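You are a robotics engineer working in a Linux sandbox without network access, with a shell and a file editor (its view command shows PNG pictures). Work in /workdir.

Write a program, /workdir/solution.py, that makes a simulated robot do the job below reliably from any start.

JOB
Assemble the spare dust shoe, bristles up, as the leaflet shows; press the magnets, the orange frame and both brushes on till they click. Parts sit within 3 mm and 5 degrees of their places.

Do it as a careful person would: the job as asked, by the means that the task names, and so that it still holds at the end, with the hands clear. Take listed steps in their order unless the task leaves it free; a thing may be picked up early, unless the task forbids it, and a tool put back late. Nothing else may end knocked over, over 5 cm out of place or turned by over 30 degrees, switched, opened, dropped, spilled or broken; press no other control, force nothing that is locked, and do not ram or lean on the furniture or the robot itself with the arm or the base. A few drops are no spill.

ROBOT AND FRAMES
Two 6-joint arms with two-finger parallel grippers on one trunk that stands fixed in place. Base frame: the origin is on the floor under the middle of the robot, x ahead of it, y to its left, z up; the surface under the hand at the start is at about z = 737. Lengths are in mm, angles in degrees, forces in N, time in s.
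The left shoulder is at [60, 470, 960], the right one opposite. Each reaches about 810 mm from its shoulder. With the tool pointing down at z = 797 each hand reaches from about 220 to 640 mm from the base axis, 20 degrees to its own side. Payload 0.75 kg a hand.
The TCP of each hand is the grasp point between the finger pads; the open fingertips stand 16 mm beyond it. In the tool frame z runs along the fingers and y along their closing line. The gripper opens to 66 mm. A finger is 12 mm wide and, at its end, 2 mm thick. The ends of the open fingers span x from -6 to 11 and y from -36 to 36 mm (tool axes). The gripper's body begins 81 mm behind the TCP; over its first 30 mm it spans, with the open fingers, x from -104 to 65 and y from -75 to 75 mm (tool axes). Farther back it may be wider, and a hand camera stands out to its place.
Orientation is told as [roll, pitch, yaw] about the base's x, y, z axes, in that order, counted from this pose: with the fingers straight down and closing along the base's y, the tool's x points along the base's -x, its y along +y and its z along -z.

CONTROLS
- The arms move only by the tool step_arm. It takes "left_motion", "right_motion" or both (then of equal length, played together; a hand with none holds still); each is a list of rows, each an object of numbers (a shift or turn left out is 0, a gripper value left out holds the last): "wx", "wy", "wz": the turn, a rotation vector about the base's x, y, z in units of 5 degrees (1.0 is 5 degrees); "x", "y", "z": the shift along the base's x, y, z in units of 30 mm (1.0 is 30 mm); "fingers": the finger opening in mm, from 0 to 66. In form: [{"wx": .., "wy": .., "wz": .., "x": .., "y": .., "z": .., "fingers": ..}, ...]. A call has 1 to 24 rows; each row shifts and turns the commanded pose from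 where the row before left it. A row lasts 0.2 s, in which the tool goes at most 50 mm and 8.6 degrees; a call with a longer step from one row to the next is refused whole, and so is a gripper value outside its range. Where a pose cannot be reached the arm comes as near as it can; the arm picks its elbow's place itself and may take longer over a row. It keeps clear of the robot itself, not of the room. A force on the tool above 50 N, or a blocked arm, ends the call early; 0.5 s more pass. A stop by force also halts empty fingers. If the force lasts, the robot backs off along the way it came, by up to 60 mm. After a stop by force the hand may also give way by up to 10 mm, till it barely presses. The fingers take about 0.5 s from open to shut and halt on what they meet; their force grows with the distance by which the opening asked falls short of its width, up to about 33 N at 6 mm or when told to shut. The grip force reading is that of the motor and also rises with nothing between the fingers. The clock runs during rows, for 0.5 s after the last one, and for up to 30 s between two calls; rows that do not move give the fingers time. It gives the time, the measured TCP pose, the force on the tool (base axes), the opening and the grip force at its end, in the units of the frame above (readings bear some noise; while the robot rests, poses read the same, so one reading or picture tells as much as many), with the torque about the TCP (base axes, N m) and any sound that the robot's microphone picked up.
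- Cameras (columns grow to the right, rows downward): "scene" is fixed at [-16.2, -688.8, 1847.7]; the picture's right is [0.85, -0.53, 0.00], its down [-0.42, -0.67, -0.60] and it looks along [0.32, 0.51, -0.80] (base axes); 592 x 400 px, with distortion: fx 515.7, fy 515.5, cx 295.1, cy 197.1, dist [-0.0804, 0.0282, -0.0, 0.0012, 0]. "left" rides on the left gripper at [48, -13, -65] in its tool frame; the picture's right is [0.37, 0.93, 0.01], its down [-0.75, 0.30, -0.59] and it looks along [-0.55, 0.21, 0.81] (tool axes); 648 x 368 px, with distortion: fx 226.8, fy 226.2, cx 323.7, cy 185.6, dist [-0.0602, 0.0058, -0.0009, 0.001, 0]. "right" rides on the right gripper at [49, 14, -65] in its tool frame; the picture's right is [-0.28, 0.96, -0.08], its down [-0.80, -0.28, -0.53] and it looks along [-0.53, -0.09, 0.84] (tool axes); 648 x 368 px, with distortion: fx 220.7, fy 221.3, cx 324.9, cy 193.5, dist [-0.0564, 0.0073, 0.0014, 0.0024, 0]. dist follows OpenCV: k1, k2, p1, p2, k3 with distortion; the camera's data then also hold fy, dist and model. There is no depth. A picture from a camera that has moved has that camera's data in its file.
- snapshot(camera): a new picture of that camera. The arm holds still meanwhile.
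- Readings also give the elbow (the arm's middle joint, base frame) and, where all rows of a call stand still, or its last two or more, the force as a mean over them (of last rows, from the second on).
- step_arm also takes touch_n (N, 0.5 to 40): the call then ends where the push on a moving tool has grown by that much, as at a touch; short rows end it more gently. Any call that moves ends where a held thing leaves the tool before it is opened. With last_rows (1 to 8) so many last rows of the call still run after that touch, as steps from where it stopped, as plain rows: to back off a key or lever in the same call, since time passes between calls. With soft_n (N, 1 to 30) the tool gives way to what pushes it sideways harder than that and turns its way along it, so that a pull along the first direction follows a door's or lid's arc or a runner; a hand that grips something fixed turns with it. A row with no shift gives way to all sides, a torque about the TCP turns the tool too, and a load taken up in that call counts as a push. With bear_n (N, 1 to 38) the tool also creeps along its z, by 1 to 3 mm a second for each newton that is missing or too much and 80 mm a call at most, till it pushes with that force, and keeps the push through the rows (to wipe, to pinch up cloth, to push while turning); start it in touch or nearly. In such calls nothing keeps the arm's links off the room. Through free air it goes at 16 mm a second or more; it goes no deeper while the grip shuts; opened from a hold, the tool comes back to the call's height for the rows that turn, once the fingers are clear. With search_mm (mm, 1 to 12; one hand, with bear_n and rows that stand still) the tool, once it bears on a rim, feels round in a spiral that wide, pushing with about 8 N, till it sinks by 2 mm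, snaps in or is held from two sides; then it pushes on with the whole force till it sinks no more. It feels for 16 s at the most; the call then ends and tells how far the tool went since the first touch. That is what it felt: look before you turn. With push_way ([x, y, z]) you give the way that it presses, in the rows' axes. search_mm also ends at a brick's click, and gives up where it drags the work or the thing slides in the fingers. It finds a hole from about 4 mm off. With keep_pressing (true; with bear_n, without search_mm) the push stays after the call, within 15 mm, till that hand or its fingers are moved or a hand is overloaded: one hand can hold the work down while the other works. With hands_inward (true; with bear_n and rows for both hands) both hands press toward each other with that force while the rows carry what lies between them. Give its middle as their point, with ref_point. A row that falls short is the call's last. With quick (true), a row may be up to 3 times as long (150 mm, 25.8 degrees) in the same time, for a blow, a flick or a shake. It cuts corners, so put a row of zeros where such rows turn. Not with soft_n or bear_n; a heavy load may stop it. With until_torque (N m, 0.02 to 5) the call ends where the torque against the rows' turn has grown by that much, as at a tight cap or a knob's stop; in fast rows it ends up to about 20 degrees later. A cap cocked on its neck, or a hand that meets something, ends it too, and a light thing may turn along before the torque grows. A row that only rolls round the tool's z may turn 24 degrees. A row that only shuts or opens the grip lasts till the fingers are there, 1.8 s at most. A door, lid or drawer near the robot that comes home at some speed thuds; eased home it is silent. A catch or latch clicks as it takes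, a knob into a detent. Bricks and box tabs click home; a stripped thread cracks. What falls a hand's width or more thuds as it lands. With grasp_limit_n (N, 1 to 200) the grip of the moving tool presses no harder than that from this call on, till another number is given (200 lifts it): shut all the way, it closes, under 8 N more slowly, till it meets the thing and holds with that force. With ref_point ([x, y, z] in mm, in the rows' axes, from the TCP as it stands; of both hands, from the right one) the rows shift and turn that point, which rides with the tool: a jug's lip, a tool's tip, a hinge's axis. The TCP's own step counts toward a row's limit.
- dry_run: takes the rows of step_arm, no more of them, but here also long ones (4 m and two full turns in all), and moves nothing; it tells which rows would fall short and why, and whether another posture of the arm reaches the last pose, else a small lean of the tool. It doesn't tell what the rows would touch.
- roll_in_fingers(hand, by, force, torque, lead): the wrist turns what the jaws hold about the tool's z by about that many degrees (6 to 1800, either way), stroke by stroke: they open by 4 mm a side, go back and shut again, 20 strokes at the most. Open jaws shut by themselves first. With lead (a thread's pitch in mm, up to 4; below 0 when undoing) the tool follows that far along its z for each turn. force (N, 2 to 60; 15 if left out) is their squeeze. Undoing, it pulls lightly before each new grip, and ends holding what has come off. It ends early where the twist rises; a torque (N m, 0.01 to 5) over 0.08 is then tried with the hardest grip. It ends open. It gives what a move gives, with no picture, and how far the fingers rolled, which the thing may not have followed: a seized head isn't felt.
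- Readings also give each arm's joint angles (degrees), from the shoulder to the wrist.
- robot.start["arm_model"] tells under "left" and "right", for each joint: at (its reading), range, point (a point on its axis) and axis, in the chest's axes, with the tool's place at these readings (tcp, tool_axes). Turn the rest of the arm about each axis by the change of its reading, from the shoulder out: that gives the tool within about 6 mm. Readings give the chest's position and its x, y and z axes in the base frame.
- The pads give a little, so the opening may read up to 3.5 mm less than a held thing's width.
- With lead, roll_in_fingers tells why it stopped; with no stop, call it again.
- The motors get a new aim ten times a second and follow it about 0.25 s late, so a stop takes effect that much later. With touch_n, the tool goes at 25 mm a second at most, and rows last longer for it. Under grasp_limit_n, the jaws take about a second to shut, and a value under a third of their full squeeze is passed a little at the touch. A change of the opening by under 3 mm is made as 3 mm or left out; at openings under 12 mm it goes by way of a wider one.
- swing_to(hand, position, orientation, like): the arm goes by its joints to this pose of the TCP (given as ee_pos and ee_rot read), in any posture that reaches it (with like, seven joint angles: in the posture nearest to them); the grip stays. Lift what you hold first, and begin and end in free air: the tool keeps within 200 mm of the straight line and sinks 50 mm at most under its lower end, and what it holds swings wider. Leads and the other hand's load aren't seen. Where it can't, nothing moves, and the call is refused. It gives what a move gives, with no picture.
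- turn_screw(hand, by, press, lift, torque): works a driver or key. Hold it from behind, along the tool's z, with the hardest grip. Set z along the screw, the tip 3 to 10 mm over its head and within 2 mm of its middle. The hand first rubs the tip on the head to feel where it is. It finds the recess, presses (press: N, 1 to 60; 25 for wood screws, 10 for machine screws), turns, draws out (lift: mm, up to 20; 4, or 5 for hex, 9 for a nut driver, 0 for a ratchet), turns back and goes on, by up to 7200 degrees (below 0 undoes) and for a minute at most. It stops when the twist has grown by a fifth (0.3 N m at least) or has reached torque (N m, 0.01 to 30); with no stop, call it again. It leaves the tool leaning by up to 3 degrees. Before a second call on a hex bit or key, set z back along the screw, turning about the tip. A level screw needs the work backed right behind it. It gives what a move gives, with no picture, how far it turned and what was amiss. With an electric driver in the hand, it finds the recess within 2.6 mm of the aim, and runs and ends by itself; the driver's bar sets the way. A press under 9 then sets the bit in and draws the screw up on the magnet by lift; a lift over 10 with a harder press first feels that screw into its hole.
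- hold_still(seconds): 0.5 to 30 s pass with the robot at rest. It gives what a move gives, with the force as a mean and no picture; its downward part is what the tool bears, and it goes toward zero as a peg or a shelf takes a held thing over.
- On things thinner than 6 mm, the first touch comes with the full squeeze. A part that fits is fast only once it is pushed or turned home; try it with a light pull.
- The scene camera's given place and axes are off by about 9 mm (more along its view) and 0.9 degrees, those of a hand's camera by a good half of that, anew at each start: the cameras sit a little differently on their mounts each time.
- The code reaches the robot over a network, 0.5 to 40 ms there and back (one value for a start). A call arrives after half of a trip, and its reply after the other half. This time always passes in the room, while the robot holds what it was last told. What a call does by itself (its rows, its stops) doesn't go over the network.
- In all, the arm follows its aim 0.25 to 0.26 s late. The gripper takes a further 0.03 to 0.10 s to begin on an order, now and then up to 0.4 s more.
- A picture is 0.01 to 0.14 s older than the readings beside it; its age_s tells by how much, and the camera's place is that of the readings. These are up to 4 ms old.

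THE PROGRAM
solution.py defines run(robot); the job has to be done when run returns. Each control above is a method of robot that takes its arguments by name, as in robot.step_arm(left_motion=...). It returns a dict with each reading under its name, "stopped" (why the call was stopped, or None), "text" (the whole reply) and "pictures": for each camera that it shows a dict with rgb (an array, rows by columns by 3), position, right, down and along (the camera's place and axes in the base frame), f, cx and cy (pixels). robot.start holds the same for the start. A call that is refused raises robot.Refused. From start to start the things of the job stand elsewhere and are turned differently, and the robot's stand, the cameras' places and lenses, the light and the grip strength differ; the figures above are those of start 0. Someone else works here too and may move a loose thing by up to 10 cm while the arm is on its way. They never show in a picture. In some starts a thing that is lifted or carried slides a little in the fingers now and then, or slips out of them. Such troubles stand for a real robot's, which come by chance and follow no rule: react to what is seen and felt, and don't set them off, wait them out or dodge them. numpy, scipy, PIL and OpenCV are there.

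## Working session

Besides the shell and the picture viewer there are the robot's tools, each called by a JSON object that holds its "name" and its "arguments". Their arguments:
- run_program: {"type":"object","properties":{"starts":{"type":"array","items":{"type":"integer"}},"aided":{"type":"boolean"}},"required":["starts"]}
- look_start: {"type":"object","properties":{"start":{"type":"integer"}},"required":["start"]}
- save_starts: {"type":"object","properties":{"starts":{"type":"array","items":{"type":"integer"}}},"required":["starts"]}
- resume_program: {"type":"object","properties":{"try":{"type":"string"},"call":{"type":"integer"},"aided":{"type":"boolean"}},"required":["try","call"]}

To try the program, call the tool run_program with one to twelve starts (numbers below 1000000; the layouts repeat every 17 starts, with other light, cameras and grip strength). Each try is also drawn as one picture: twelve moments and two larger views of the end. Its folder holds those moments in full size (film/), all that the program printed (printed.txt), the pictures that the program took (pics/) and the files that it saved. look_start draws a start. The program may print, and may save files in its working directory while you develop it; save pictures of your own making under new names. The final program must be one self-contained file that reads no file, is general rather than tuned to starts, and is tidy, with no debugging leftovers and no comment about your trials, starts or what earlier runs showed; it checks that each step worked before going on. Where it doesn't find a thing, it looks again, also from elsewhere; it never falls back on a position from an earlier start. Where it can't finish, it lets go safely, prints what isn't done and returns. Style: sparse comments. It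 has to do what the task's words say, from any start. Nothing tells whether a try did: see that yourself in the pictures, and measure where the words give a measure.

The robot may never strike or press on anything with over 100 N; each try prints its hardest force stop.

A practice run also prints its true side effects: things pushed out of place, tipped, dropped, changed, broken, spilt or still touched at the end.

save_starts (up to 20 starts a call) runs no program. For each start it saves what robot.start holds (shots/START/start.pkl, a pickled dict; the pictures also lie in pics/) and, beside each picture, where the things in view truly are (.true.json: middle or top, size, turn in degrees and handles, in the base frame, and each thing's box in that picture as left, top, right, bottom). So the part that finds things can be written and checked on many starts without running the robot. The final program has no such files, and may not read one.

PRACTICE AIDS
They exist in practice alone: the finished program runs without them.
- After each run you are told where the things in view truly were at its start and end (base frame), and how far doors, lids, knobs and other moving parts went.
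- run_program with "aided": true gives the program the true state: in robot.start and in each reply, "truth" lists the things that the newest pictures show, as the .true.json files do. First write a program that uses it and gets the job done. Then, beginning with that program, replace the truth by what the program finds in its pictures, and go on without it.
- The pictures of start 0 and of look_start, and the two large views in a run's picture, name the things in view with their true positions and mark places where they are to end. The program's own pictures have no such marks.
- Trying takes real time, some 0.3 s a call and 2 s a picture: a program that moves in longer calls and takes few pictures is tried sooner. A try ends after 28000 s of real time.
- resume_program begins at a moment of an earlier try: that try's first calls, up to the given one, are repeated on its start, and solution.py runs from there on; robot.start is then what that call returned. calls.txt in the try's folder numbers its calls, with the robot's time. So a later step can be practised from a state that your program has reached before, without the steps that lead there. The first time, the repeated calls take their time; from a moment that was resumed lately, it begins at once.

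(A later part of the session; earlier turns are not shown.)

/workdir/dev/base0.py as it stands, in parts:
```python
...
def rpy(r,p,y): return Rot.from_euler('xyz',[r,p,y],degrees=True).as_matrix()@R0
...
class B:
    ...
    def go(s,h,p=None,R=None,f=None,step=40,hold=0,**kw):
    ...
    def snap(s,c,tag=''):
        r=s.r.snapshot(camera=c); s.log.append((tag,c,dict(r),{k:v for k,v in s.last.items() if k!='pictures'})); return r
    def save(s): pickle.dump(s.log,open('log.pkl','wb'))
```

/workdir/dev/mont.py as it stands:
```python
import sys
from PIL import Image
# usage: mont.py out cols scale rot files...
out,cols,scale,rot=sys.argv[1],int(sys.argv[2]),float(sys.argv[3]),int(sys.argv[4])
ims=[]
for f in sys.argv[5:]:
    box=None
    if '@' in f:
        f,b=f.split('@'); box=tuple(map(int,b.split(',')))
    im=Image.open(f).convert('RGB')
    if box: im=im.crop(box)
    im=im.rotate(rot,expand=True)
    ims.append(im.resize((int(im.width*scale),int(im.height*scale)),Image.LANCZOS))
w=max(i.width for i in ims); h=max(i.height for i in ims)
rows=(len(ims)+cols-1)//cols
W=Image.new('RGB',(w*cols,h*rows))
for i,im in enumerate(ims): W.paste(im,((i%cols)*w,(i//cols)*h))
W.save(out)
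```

View /tmp/a.png

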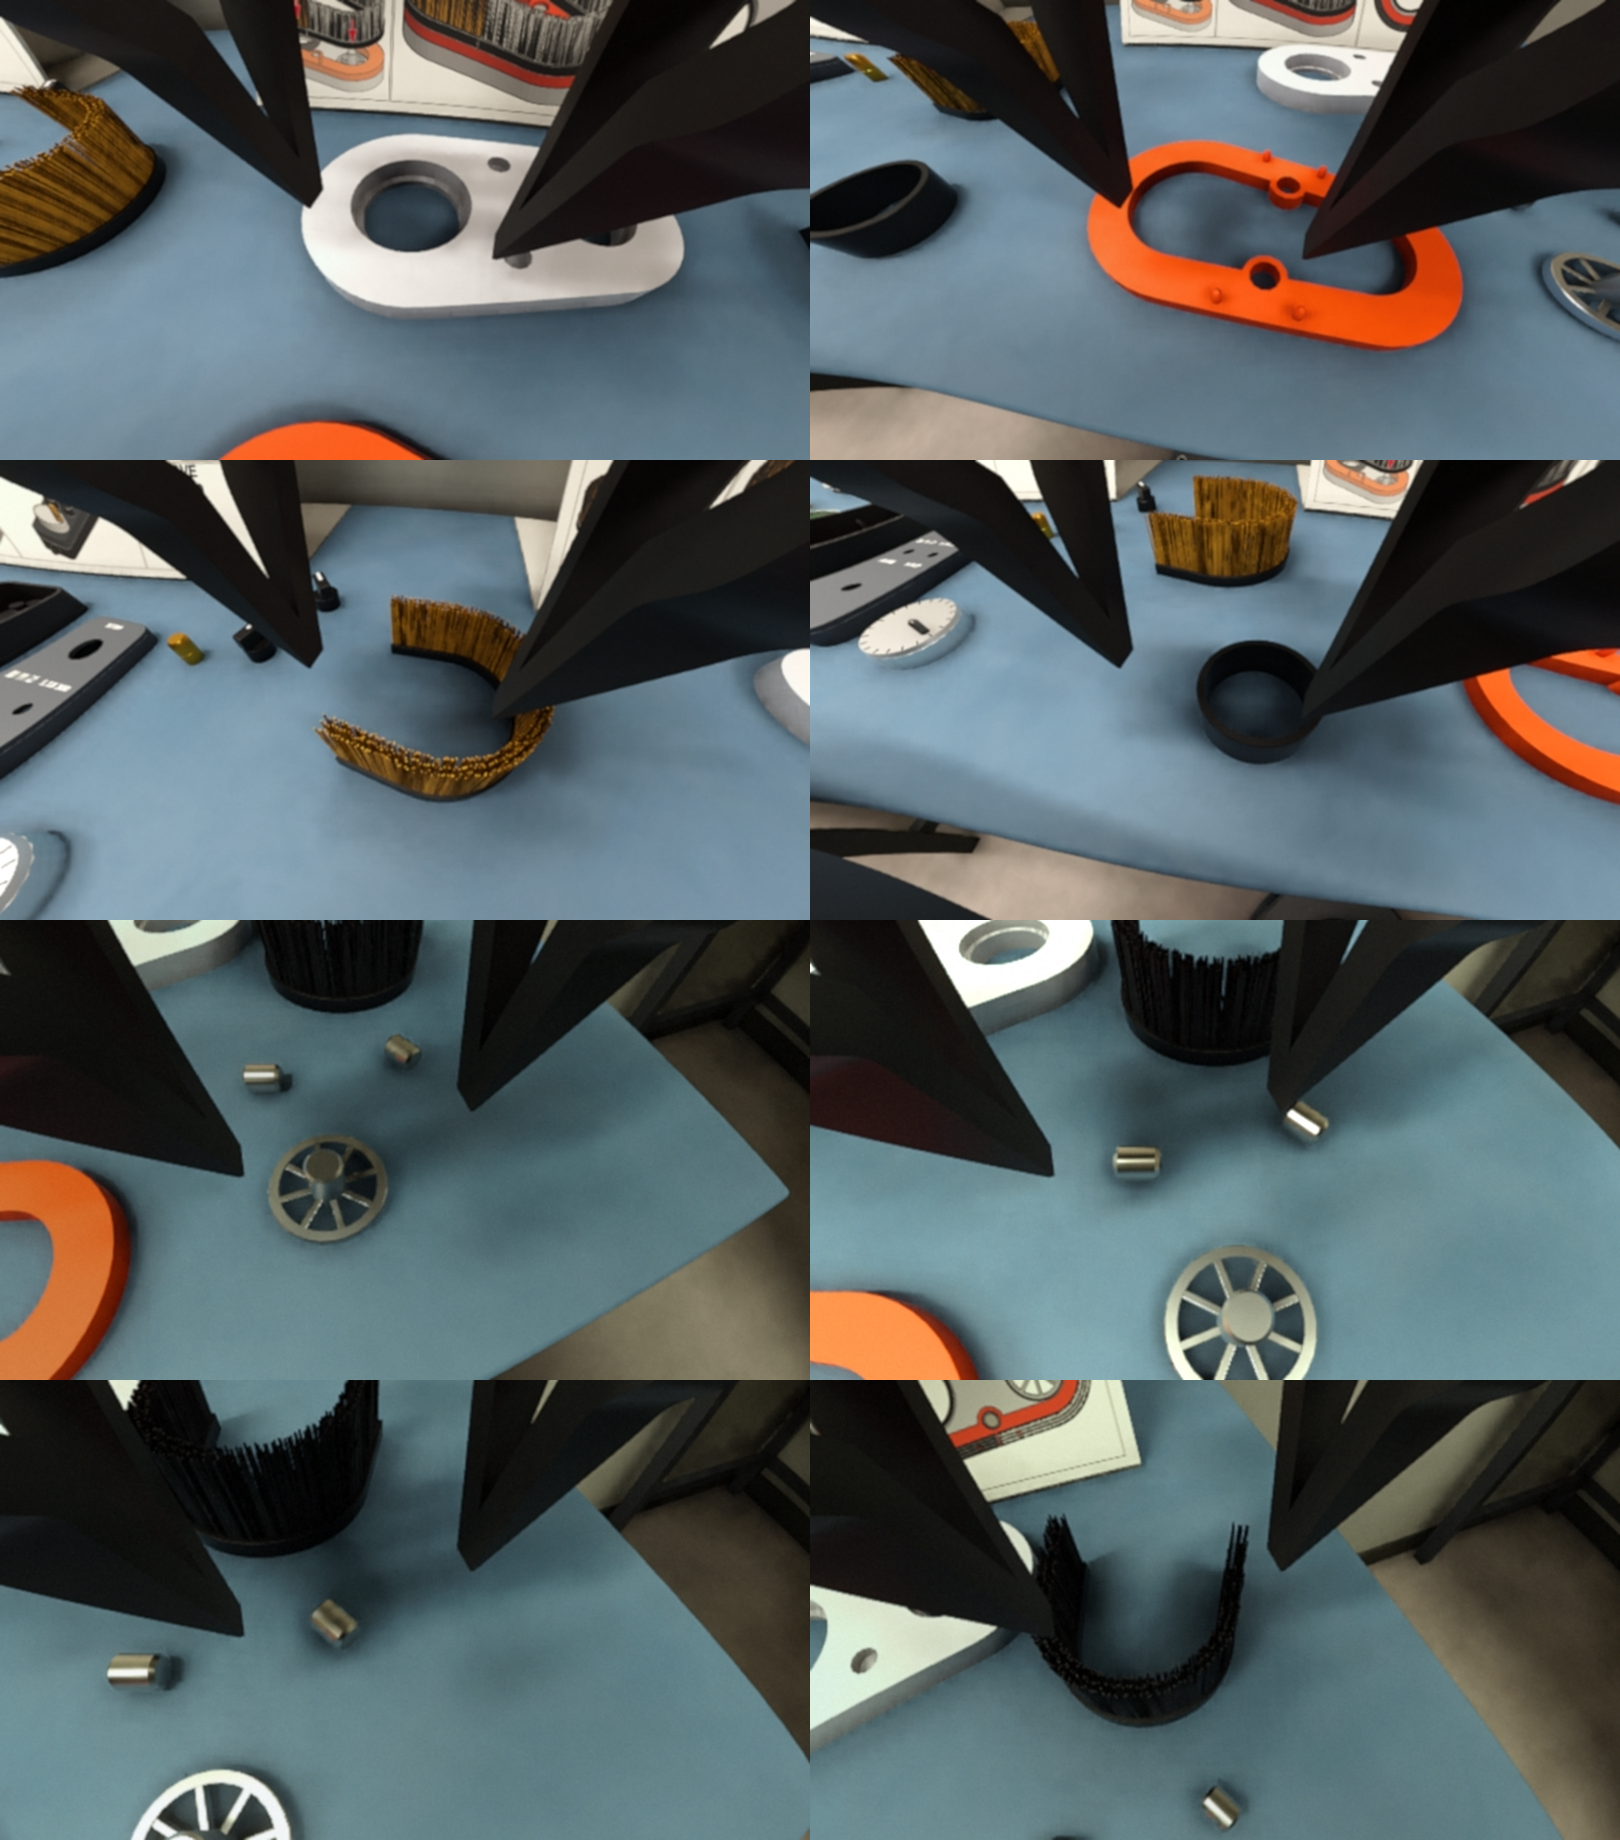

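```bash
cd /workdir; cat > dev/kin0.py <<'EOF'
import numpy as np
from scipy.spatial.transform import Rotation as Rot
def rv(v): return Rot.from_rotvec(v).as_matrix()
def fk(m,q):
    R=np.eye(3); t=np.zeros(3)
    for a,p,ax,qi in zip(m['at'],m['point'],m['axis'],q):
        ax=np.array(ax,float); n=np.linalg.norm(ax)
        if n==0: continue
        r=rv(ax/n*np.radians(qi-a)); p=np.array(p)
        t=t+R@(p-r@p); R=R@r
    return R@np.array(m['tcp'])+t, R@np.array(m['tool_axes']).T
EOF
python3 -c "
import pickle,sys,numpy as np
sys.path.insert(0,'dev')
from kin0 import *; from base0 import *
np.set_printoptions(precision=2,suppress=True,linewidth=200)
for s in range(17):
    d=pickle.load(open(f'shots/{s}/start.pkl','rb'))
    for h in ('left','right'):
        m=d['arm_model'][h]; P=np.array(m['point']); 
        p,R=fk(m,[0]*7)
        c=d['pictures'][h]; Rt=rpy(*d[h+'_ee_rot']); pt=np.array(d[h+'_ee_pos'])
        print(s,h[0],P[1],p,'cam',Rt.T@(c['position']-pt),Rt.T@c['along'],Rt.T@c['right'],c['f'],c['rgb'].shape[:2])
        if s==0: print(R)
d=pickle.load(open('shots/4/start.pkl','rb'))
for tag,c,r,l in pickle.load(open('runs/003_start4/log.pkl','rb'))[:12:2]:
    if c=='scene': continue
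    p,R=fk(d['arm_model'][c],l[c+'_joint angles']); Rt=rpy(*l[c+'_ee_rot'])
    print(p+[0,0,960]-l[c+'_ee_pos'],np.degrees(Rot.from_matrix(R@Rt.T).as_rotvec()),Rt.T@(r['pictures'][c]['position']-l[c+'_ee_pos']),r['pictures'][c]['age_s'])
"
P=runs/003_start4/pics; python3 dev/mont.py /tmp/a.png 3 3 0 shots/6/pics/000_scene.png@120,0,320,190 shots/15/pics/000_scene.png@280,0,480,190 shots/1/pics/000_scene.png@330,10,530,200
```

```text
0 l [ 60. 470.   0.] [119.45 470.   799.66] cam [ 48.25 -12.89 -64.83] [-0.55  0.21  0.81] [0.37 0.93 0.01] 226.8 (368, 648)
[[ 1.  0. -0.]
 [-0.  1.  0.]
 [ 0.  0.  1.]]
0 r [  60. -470.    0.] [ 119.55 -469.99  799.72] cam [ 48.07  13.5  -66.11] [-0.53 -0.09  0.84] [-0.28  0.96 -0.08] 220.7 (368, 648)
[[ 1. -0. -0.]
 [ 0.  1.  0.]
 [ 0. -0.  1.]]
1 l [ 60. 470.   0.] [119.39 470.02 799.82] cam [ 46.41 -18.64 -66.94] [-0.53  0.07  0.85] [0.27 0.96 0.09] 193.3 (368, 648)
1 r [  60. -470.    0.] [ 119.56 -469.97  799.7 ] cam [ 49.    12.71 -69.78] [-0.62 -0.15  0.77] [-0.27  0.96 -0.03] 195.8 (368, 648)
2 l [ 60. 470.   0.] [119.42 469.99 799.73] cam [ 48.35 -17.81 -65.58] [-0.55  0.21  0.81] [ 0.3   0.95 -0.04] 208.7 (368, 648)
2 r [  60. -470.    0.] [ 119.52 -469.99  799.77] cam [ 49.72  19.63 -64.89] [-0.52 -0.08  0.85] [-0.16  0.99 -0.01] 193.3 (368, 648)
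3 l [ 60. 470.   0.] [119.47 470.01 799.63] cam [ 49.79  -6.86 -65.51] [-0.6   0.12  0.79] [0.22 0.97 0.03] 176.8 (368, 648)
3 r [  60. -470.    0.] [ 119.57 -469.91  799.76] cam [ 48.17  17.62 -65.97] [-0.56 -0.15  0.81] [-0.31  0.95 -0.04] 198.0 (368, 648)
4 l [ 60. 470.   0.] [119.55 470.05 799.84] cam [ 52.88 -12.76 -65.27] [-0.54  0.14  0.83] [0.3  0.95 0.03] 206.8 (368, 648)
4 r [  60. -470.    0.] [ 119.31 -470.04  799.72] cam [ 54.9   12.51 -70.98] [-0.5  -0.2   0.85] [-0.34  0.94  0.02] 287.1 (368, 648)
5 l [ 60. 470.   0.] [119.67 469.97 799.83] cam [ 52.92 -10.24 -68.41] [-0.6   0.13  0.79] [0.31 0.95 0.07] 241.4 (368, 648)
5 r [  60. -470.    0.] [ 119.51 -469.92  799.68] cam [ 45.86  16.   -65.87] [-0.57 -0.19  0.8 ] [-0.2   0.98  0.09] 234.1 (368, 648)
6 l [ 60. 470.   0.] [119.57 470.   799.77] cam [ 55.52 -17.25 -67.44] [-0.51  0.15  0.85] [0.31 0.95 0.02] 193.3 (368, 648)
6 r [  60. -470.    0.] [ 119.45 -469.96  799.79] cam [ 56.75   8.64 -68.23] [-0.53 -0.2   0.83] [-0.36  0.93 -0.01] 204.5 (368, 648)
7 l [ 60. 470.   0.] [119.55 470.05 799.65] cam [ 47.23  -6.05 -65.39] [-0.6   0.11  0.79] [0.2  0.98 0.01] 202.1 (368, 648)
7 r [  60. -470.    0.] [ 119.56 -469.99  799.76] cam [ 57.02   8.04 -69.49] [-0.59 -0.2   0.78] [-0.2   0.97  0.1 ] 169.4 (368, 648)
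8 l [ 60. 470.   0.] [119.36 470.04 799.65] cam [ 51.69 -12.2  -63.48] [-0.61  0.11  0.79] [0.19 0.98 0.02] 199.1 (368, 648)
8 r [  60. -470.    0.] [ 119.55 -470.06  799.71] cam [ 52.06  19.79 -69.33] [-0.61 -0.15  0.78] [-0.23  0.97  0.  ] 195.1 (368, 648)
9 l [ 60. 470.   0.] [119.36 469.97 799.72] cam [ 48.4   -6.72 -64.89] [-0.61  0.16  0.77] [0.31 0.95 0.05] 217.4 (368, 648)
9 r [  60. -470.    0.] [ 119.49 -470.01  799.77] cam [ 54.08   9.22 -66.62] [-0.53 -0.16  0.83] [-0.21  0.98  0.05] 211.6 (368, 648)
10 l [ 60. 470.   0.] [119.48 470.02 799.6 ] cam [ 50.84 -12.9  -65.38] [-0.54  0.2   0.82] [ 0.24  0.97 -0.07] 199.4 (368, 648)
10 r [  60. -470.    0.] [ 119.43 -469.94  799.81] cam [ 52.47   8.36 -68.39] [-0.62 -0.18  0.77] [-0.33  0.94 -0.04] 194.8 (368, 648)
11 l [ 60. 470.   0.] [119.55 469.93 799.75] cam [ 47.55 -18.98 -63.92] [-0.6   0.18  0.78] [0.34 0.94 0.05] 209.3 (368, 648)
11 r [  60. -470.    0.] [ 119.43 -469.91  799.73] cam [ 48.8    8.38 -66.9 ] [-0.61 -0.15  0.78] [-0.25  0.97 -0.01] 174.1 (368, 648)
12 l [ 60. 470.   0.] [119.53 470.01 799.67] cam [ 43.39 -17.43 -62.93] [-0.57  0.19  0.8 ] [ 0.3   0.95 -0.01] 215.2 (368, 648)
12 r [  60. -470.    0.] [ 119.46 -469.95  799.76] cam [ 52.08  18.84 -67.1 ] [-0.62 -0.14  0.77] [-0.28  0.96 -0.05] 199.2 (368, 648)
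13 l [ 60. 470.   0.] [119.41 470.01 799.78] cam [ 51.38 -10.94 -64.9 ] [-0.58  0.14  0.8 ] [0.26 0.97 0.02] 188.3 (368, 648)
13 r [  60. -470.    0.] [ 119.49 -469.95  799.75] cam [ 54.39   8.83 -66.11] [-0.56 -0.16  0.81] [-0.33  0.94 -0.04] 186.2 (368, 648)
14 l [ 60. 470.   0.] [119.47 470.03 799.74] cam [ 52.3  -17.31 -65.27] [-0.55  0.17  0.82] [ 0.28  0.96 -0.01] 214.0 (368, 648)
14 r [  60. -470.    0.] [ 119.3  -470.01  799.74] cam [ 49.87  16.99 -64.58] [-0.57 -0.19  0.8 ] [-0.31  0.95  0.  ] 202.1 (368, 648)
15 l [ 60. 470.   0.] [119.49 470.03 799.79] cam [ 53.48 -18.35 -65.39] [-0.59  0.17  0.79] [0.32 0.95 0.03] 191.2 (368, 648)
15 r [  60. -470.    0.] [ 119.33 -470.07  799.67] cam [ 55.77  11.94 -70.46] [-0.56 -0.12  0.82] [-0.21  0.98 -0.  ] 228.6 (368, 648)
16 l [ 60. 470.   0.] [119.33 469.99 799.82] cam [ 48.74  -9.31 -64.23] [-0.52  0.09  0.85] [0.22 0.97 0.04] 201.5 (368, 648)
16 r [  60. -470.    0.] [ 119.51 -470.02  799.83] cam [ 46.91  15.64 -69.12] [-0.61 -0.2   0.77] [-0.32  0.95  0.  ] 199.5 (368, 648)
[ 0.14  0.66 -0.03] [-0.02  0.07  0.06] [ 52.59 -13.04 -65.  ] 0.032
[ 0.02  0.24 -0.3 ] [0.02 0.01 0.03] [ 52.9  -12.89 -65.01] 0.053
[0.06 0.08 0.3 ] [ 0.02 -0.02 -0.03] [ 53.18 -13.07 -64.87] 0.023
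[ 0.26 -0.06  0.13] [-0.04 -0.    0.01] [ 52.74 -13.06 -65.03] 0.038
[ 0.36 -0.27  0.28] [-0.06 -0.04 -0.02] [ 52.64 -13.01 -65.25] 0.028
[-0.39  0.26  0.2 ] [-0.01  0.04  0.04] [ 55.    12.46 -70.05] 0.034
```

View /tmp/a.png

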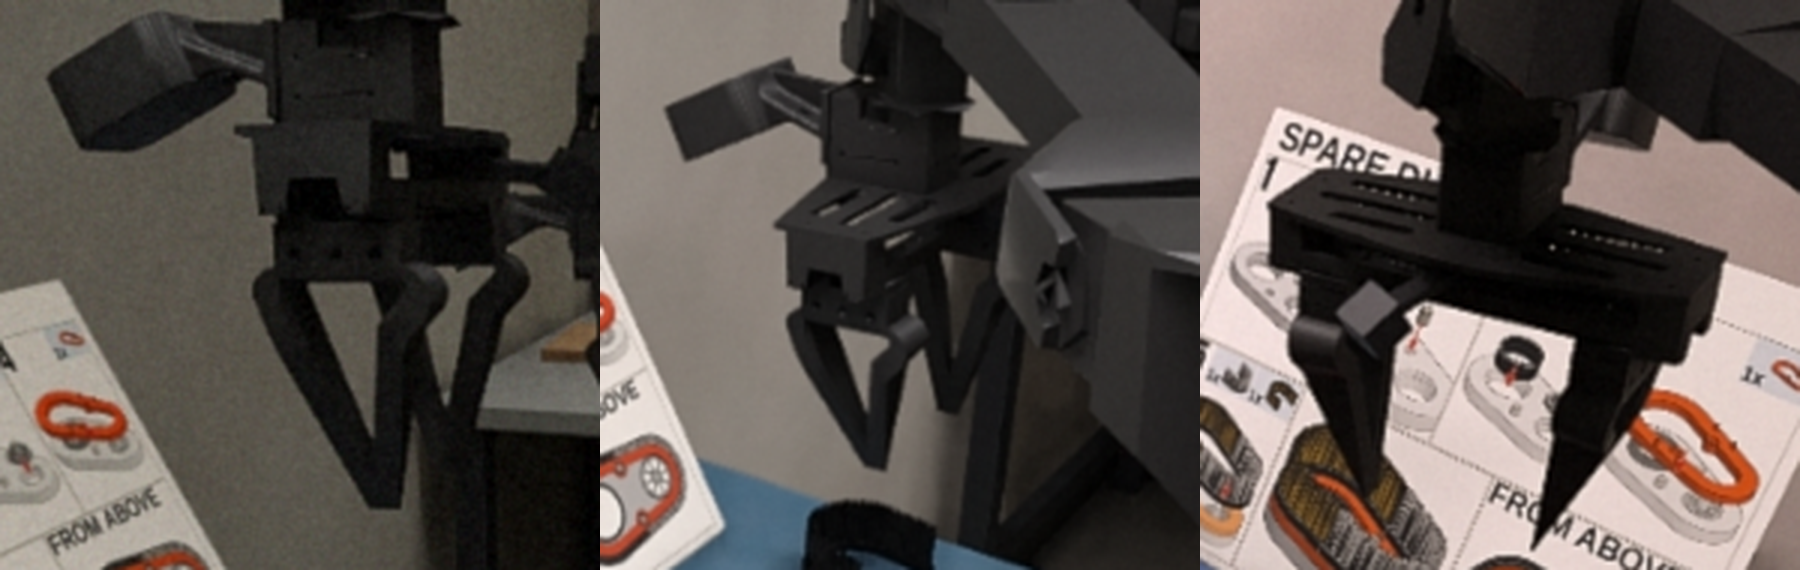

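```bash
cd /workdir; cat >> dev/base0.py <<'EOF'
SIGN={'left':np.array([-1,1,1,-1,1,-1.]),'right':np.ones(6)}
SH={'left':np.array([60,470,960.]),'right':np.array([60,-470,960.])}
def Rz(a): c,s=np.cos(a),np.sin(a); return np.array([[c,-s,0],[s,c,0],[0,0,1]])
def Ry(a): c,s=np.cos(a),np.sin(a); return np.array([[c,0,s],[0,1,0],[-s,0,c]])
def Rx(a): c,s=np.cos(a),np.sin(a); return np.array([[1,0,0],[0,c,-s],[0,s,c]])
def canon(h,q): return np.radians(np.array(q,float)[[0,1,3,4,5,6]])*SIGN[h]
def FK(h,a):
    R1=Rz(a[0]); R2=R1@Ry(a[1]); R3=R2@Ry(a[2]); R4=R3@Rz(a[3]); R5=R4@Ry(a[4]); R=R5@Rz(a[5])
    e=SH[h]+R2@[59.55,0,300]; w=e+R3[:,2]*300; p=w+R[:,2]*199.74
    ax=np.array([[0,0,1],R1[:,1],R1[:,1],R3[:,2],R4[:,1],R[:,2]]); pts=np.array([SH[h],SH[h],e,w,w,w])
    J=np.vstack([np.cross(ax,p-pts).T,ax.T])
    return p,R,J
def IK(h,p,R):
    w=np.array(p)-R[:,2]*199.74-SH[h]; a1=np.arctan2(w[1],w[0]); r=np.hypot(w[0],w[1]); d=np.hypot(r,w[2]); L=np.hypot(59.55,300); o=np.arctan2(59.55,300)
    c=(d*d-L*L-9e4)/(600*L)
    if abs(c)>1: return None
    e=np.arccos(c); a2=np.arctan2(r,w[2])-np.arctan2(300*np.sin(e),L+300*c)-o; a3=e+o
    M=(Rz(a1)@Ry(a2+a3)).T@R
    return np.array([a1,a2,a3,np.arctan2(M[1,2],M[0,2]),np.arccos(np.clip(M[2,2],-1,1)),np.arctan2(M[2,1],-M[2,0])])
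def ok(a):
    if a is None: return False
    d=np.degrees(a); return d[1]<66 and d[2]>35 and abs(d[3])<80 and 20<d[4]<120 and abs(d[5])<168
def gojoint(b,h,p,R,f=None,hold=2):
    p0,Ra=b.cmd[h]; a0=IK(h,p0,Ra); a1=IK(h,p,R)
    n=int(max(2,np.abs(np.degrees(a1-a0)).sum()/7,np.linalg.norm(p-p0)/30))+1; rows=[]
    for k in range(1,n+1):
        pk,Rk,_=FK(h,a0+(a1-a0)*k/n); pk[2]=max(pk[2],p0[2]+(p[2]-p0[2])*k/n) if k<n else pk[2]
        pa,Rb=b.cmd[h]; d=(pk-pa)/30; w=np.degrees(Rot.from_matrix(Rk@Rb.T).as_rotvec())/5
        rows.append(dict(zip(('x','y','z','wx','wy','wz'),map(float,[*d,*w])))); b.cmd[h]=(pk,Rk)
    if f is not None: rows[0]['fingers']=f
    rows+=[{'x':0}]*hold
    while rows:
        b.last=b.r.step_arm(**{h+'_motion':rows[:24]}); rows=rows[24:]
        if b.last['stopped']: print('STOP',b.last['stopped']); break
    return b.last
EOF
cat dev/base0.py > solution.py; cat >> solution.py <<'EOF'
def run(robot):
    b=B(robot); rng=np.random.default_rng(0)
    T={t['name']:t for t in robot.start['truth']}
    z0=T['dust shoe body']['foot_top_z'][0]
    park={'left':np.array([330,430,1000.]),'right':np.array([330,-430,1000.])}
    for h in park: gojoint(b,h,park[h],rpy(0,0,0))
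    def views(h,name,n,dmin,dmax,tmax=35):
        poses=[]
        c=np.array(T[name]['centre'])
        for it in range(20000):
            t=np.radians(rng.uniform(0,tmax)); az=rng.uniform(0,6.283)
            R=Rot.from_rotvec([t*np.cos(az),t*np.sin(az),0]).as_matrix()@rpy(0,0,rng.uniform(-180,180))
            d=rng.uniform(dmin,dmax); p=c-R@[50-(d+65)*0.33,0,d]
            a=IK(h,p,R)
            if not ok(a): continue
            pts=p+np.array([[0,36,16],[0,-36,16],[-104,20,-95],[-104,-20,-95],[65,0,-60],[30,75,-81],[-30,75,-81],[30,-75,-81],[-30,-75,-81]])@R.T
            if pts[:,2].min()<z0+62 or pts[:,0].max()>T['leaflet']['centre'][0]-70: continue
            poses.append((a[5],p,R))
            if len(poses)==n: break
        for _,p,R in sorted(poses,key=lambda k:k[0]):
            gojoint(b,h,p,R); r=b.snap(h,name); b.log[-1]+=(b.cmd[h],)
        gojoint(b,h,b.cmd[h][0]+[0,0,40],b.cmd[h][1])
    for h,names in (('left',['spindle collar','narrow brush']),('right',['hose grille','magnet plug','wide brush'])):
        gojoint(b,h,np.array([330,180 if h=='left' else -20,z0+85.]),rpy(0,0,0))
        for f in (50,35,20,10,0,66):
            b.go(h,f=f,hold=4); b.snap(h,'fingers'); b.log[-1]+=(b.cmd[h],)
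        views(h,'dust shoe body',22,70,140)
        views(h,'brush frame',6,70,100,40)
        for nm in names: views(h,nm,6,50,85,45)
        gojoint(b,h,park[h],rpy(0,0,0))
    b.save()
EOF
```

```text
(no output)
```

{"name": "run_program", "arguments": {"starts": [1], "aided": true}}

```text
start 1: the program ran to its end; ended at 445 s after 236 calls; force stops 0; side effects: none; picture: runs/004_start1/film.png
truly, at the start (base frame, mm): dust shoe body middle [450.0, 79.0, 741.0], turned -91.0 degrees; spindle collar middle [362.0, 233.0, 744.0], turned -103.0 degrees; hose grille middle [422.0, -123.0, 744.0], turned 21.0 degrees; magnet plug middle [394.0, -57.0, 740.0], turned -61.0 degrees; magnet plug middle [442.0, -77.0, 740.0], turned 155.0 degrees; brush frame middle [324.0, 57.0, 742.0], turned -100.0 degrees; wide brush middle [328.0, -127.0, 756.0], turned -169.0 degrees; narrow brush middle [495.0, 342.0, 756.0], turned 9.0 degrees; leaflet middle [656.0, -1.0, 866.0], turned -101.0 degrees
truly, at the end (base frame, mm): dust shoe body middle [450.0, 79.0, 741.0], turned -91.0 degrees; spindle collar middle [362.0, 233.0, 744.0], turned -103.0 degrees; hose grille middle [422.0, -123.0, 744.0], turned 21.0 degrees; magnet plug middle [394.0, -57.0, 740.0], turned -61.0 degrees; magnet plug middle [442.0, -77.0, 740.0], turned 155.0 degrees; brush frame middle [324.0, 57.0, 742.0], turned -100.0 degrees; wide brush middle [328.0, -127.0, 756.0], turned -169.0 degrees; narrow brush middle [495.0, 342.0, 756.0], turned 9.0 degrees; jog wheel middle [392.0, 496.0, 746.0], turned -57.0 degrees; crank handle middle [456.0, 460.0, 745.0], turned -147.0 degrees; selector knob middle [531.0, 486.0, 746.0], turned -79.0 degrees;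 front shell middle [487.0, 587.0, 741.0], turned -107.0 degrees; selector knob middle [593.0, 415.0, 746.0], turned -56.0 degrees; controller case middle [487.0, 708.0, 744.0], turned -94.0 degrees
go left [330. 180. 819.] [-0.  0. -0.] -> [325.9, 186.2, 821.6] [-0.3, 0.4, 0.0] F [-6.2, 7.2, 1.3] op 50.1 None []
go left [330. 180. 819.] [-0.  0. -0.] -> [326.7, 186.0, 821.6] [-0.3, 0.1, 0.1] F [-3.6, 4.3, 1.3] op 35.0 None []
go left [330. 180. 819.] [-0.  0. -0.] -> [326.4, 186.2, 821.6] [-0.2, 0.2, 0.1] F [-3.9, 4.9, 2.1] op 20.0 None []
go left [330. 180. 819.] [-0.  0. -0.] -> [327.0, 185.4, 821.6] [-0.5, 0.1, 0.2] F [-2.1, 1.2, 1.7] op 10.0 None []
go left [330. 180. 819.] [-0.  0. -0.] -> [326.6, 185.7, 821.6] [-0.4, 0.2, 0.2] F [-4.4, 4.3, 0.8] op 0.0 None []
go left [330. 180. 819.] [-0.  0. -0.] -> [326.6, 185.2, 821.6] [-0.5, 0.2, 0.3] F [1.2, -1.0, -0.2] op 66.0 None []
go right [330. -20. 819.] [-0.  0. -0.] -> [326.8, -26.3, 818.2] [-0.3, 0.0, 0.3] F [-6.2, -11.0, 1.1] op 50.1 None []
go right [330. -20. 819.] [-0.  0. -0.] -> [326.8, -26.4, 817.6] [-0.4, 0.0, 0.3] F [-6.1, -11.0, 1.6] op 35.0 None []
go right [330. -20. 819.] [-0.  0. -0.] -> [327.0, -26.3, 817.8] [-0.3, 0.0, 0.3] F [-6.6, -10.7, 0.2] op 20.0 None []
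go right [330. -20. 819.] [-0.  0. -0.] -> [327.4, -26.1, 818.0] [-0.3, -0.1, 0.3] F [-6.3, -11.5, 1.4] op 10.0 None []
go right [330. -20. 819.] [-0.  0. -0.] -> [327.5, -26.0, 818.0] [-0.3, -0.1, 0.3] F [-3.2, -5.1, 0.5] op 0.0 None []
go right [330. -20. 819.] [-0.  0. -0.] -> [327.7, -25.9, 818.0] [-0.3, -0.2, 0.3] F [-3.3, -5.8, 1.3] op 65.8 None []
```

```bash
cd /workdir; cat > dev/show.py <<'EOF'
import numpy as np, cv2
def mont(ims,cols,out='/tmp/a.png',scale=1):
    ims=[cv2.resize(np.ascontiguousarray(i if i.ndim==3 else np.dstack([i]*3)),None,fx=scale,fy=scale,interpolation=cv2.INTER_CUBIC if scale>1 else cv2.INTER_AREA) for i in ims]
    h=max(i.shape[0] for i in ims); w=max(i.shape[1] for i in ims); rows=(len(ims)+cols-1)//cols
    W=np.zeros((h*rows,w*cols,3),np.uint8)
    for k,i in enumerate(ims): W[(k//cols)*h:(k//cols)*h+i.shape[0],(k%cols)*w:(k%cols)*w+i.shape[1]]=i
    cv2.imwrite(out,W[...,::-1])
EOF
python3 -c "
import pickle,sys
sys.path.insert(0,'dev')
from show import *
L=pickle.load(open('runs/004_start1/log.pkl','rb'))
print([(i,l[0][:6],l[1][0]) for i,l in enumerate(L) if i==0 or L[i-1][0]!=l[0]])
def crop(i,name,r):
    l=L[i]; p=l[2]['pictures'][l[1]]; t=[t for t in l[2]['truth'] if t['name']==name][-1]
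    d=np.array(t['centre'])-p['position']; u=int(p['cx']+p['f']*d@p['right']/(d@p['along'])); v=int(p['cy']+p['f']*d@p['down']/(d@p['along']))
    im=np.pad(p['rgb'],((200,200),(200,200),(0,0)))[v+200-r:v+200+r,u+200-r:u+200+r][::-1,::-1]
    im=(255*(im/255.)**0.7).astype(np.uint8)
    return cv2.resize(im,(300,300),interpolation=cv2.INTER_CUBIC)
ims=[]
for nm,r in (('spindle collar',65),('hose grille',55),('magnet plug',40),('narrow brush',110),('wide brush',110)):
    ims+=[crop(i,nm,r) for i,l in enumerate(L) if l[0]==nm]
mont(ims,6)
"
```

```text
[(0, 'finger', 'l'), (6, 'dust s', 'l'), (28, 'brush ', 'l'), (34, 'spindl', 'l'), (40, 'narrow', 'l'), (46, 'finger', 'r'), (52, 'dust s', 'r'), (74, 'brush ', 'r'), (80, 'hose g', 'r'), (86, 'magnet', 'r'), (92, 'wide b', 'r')]
```

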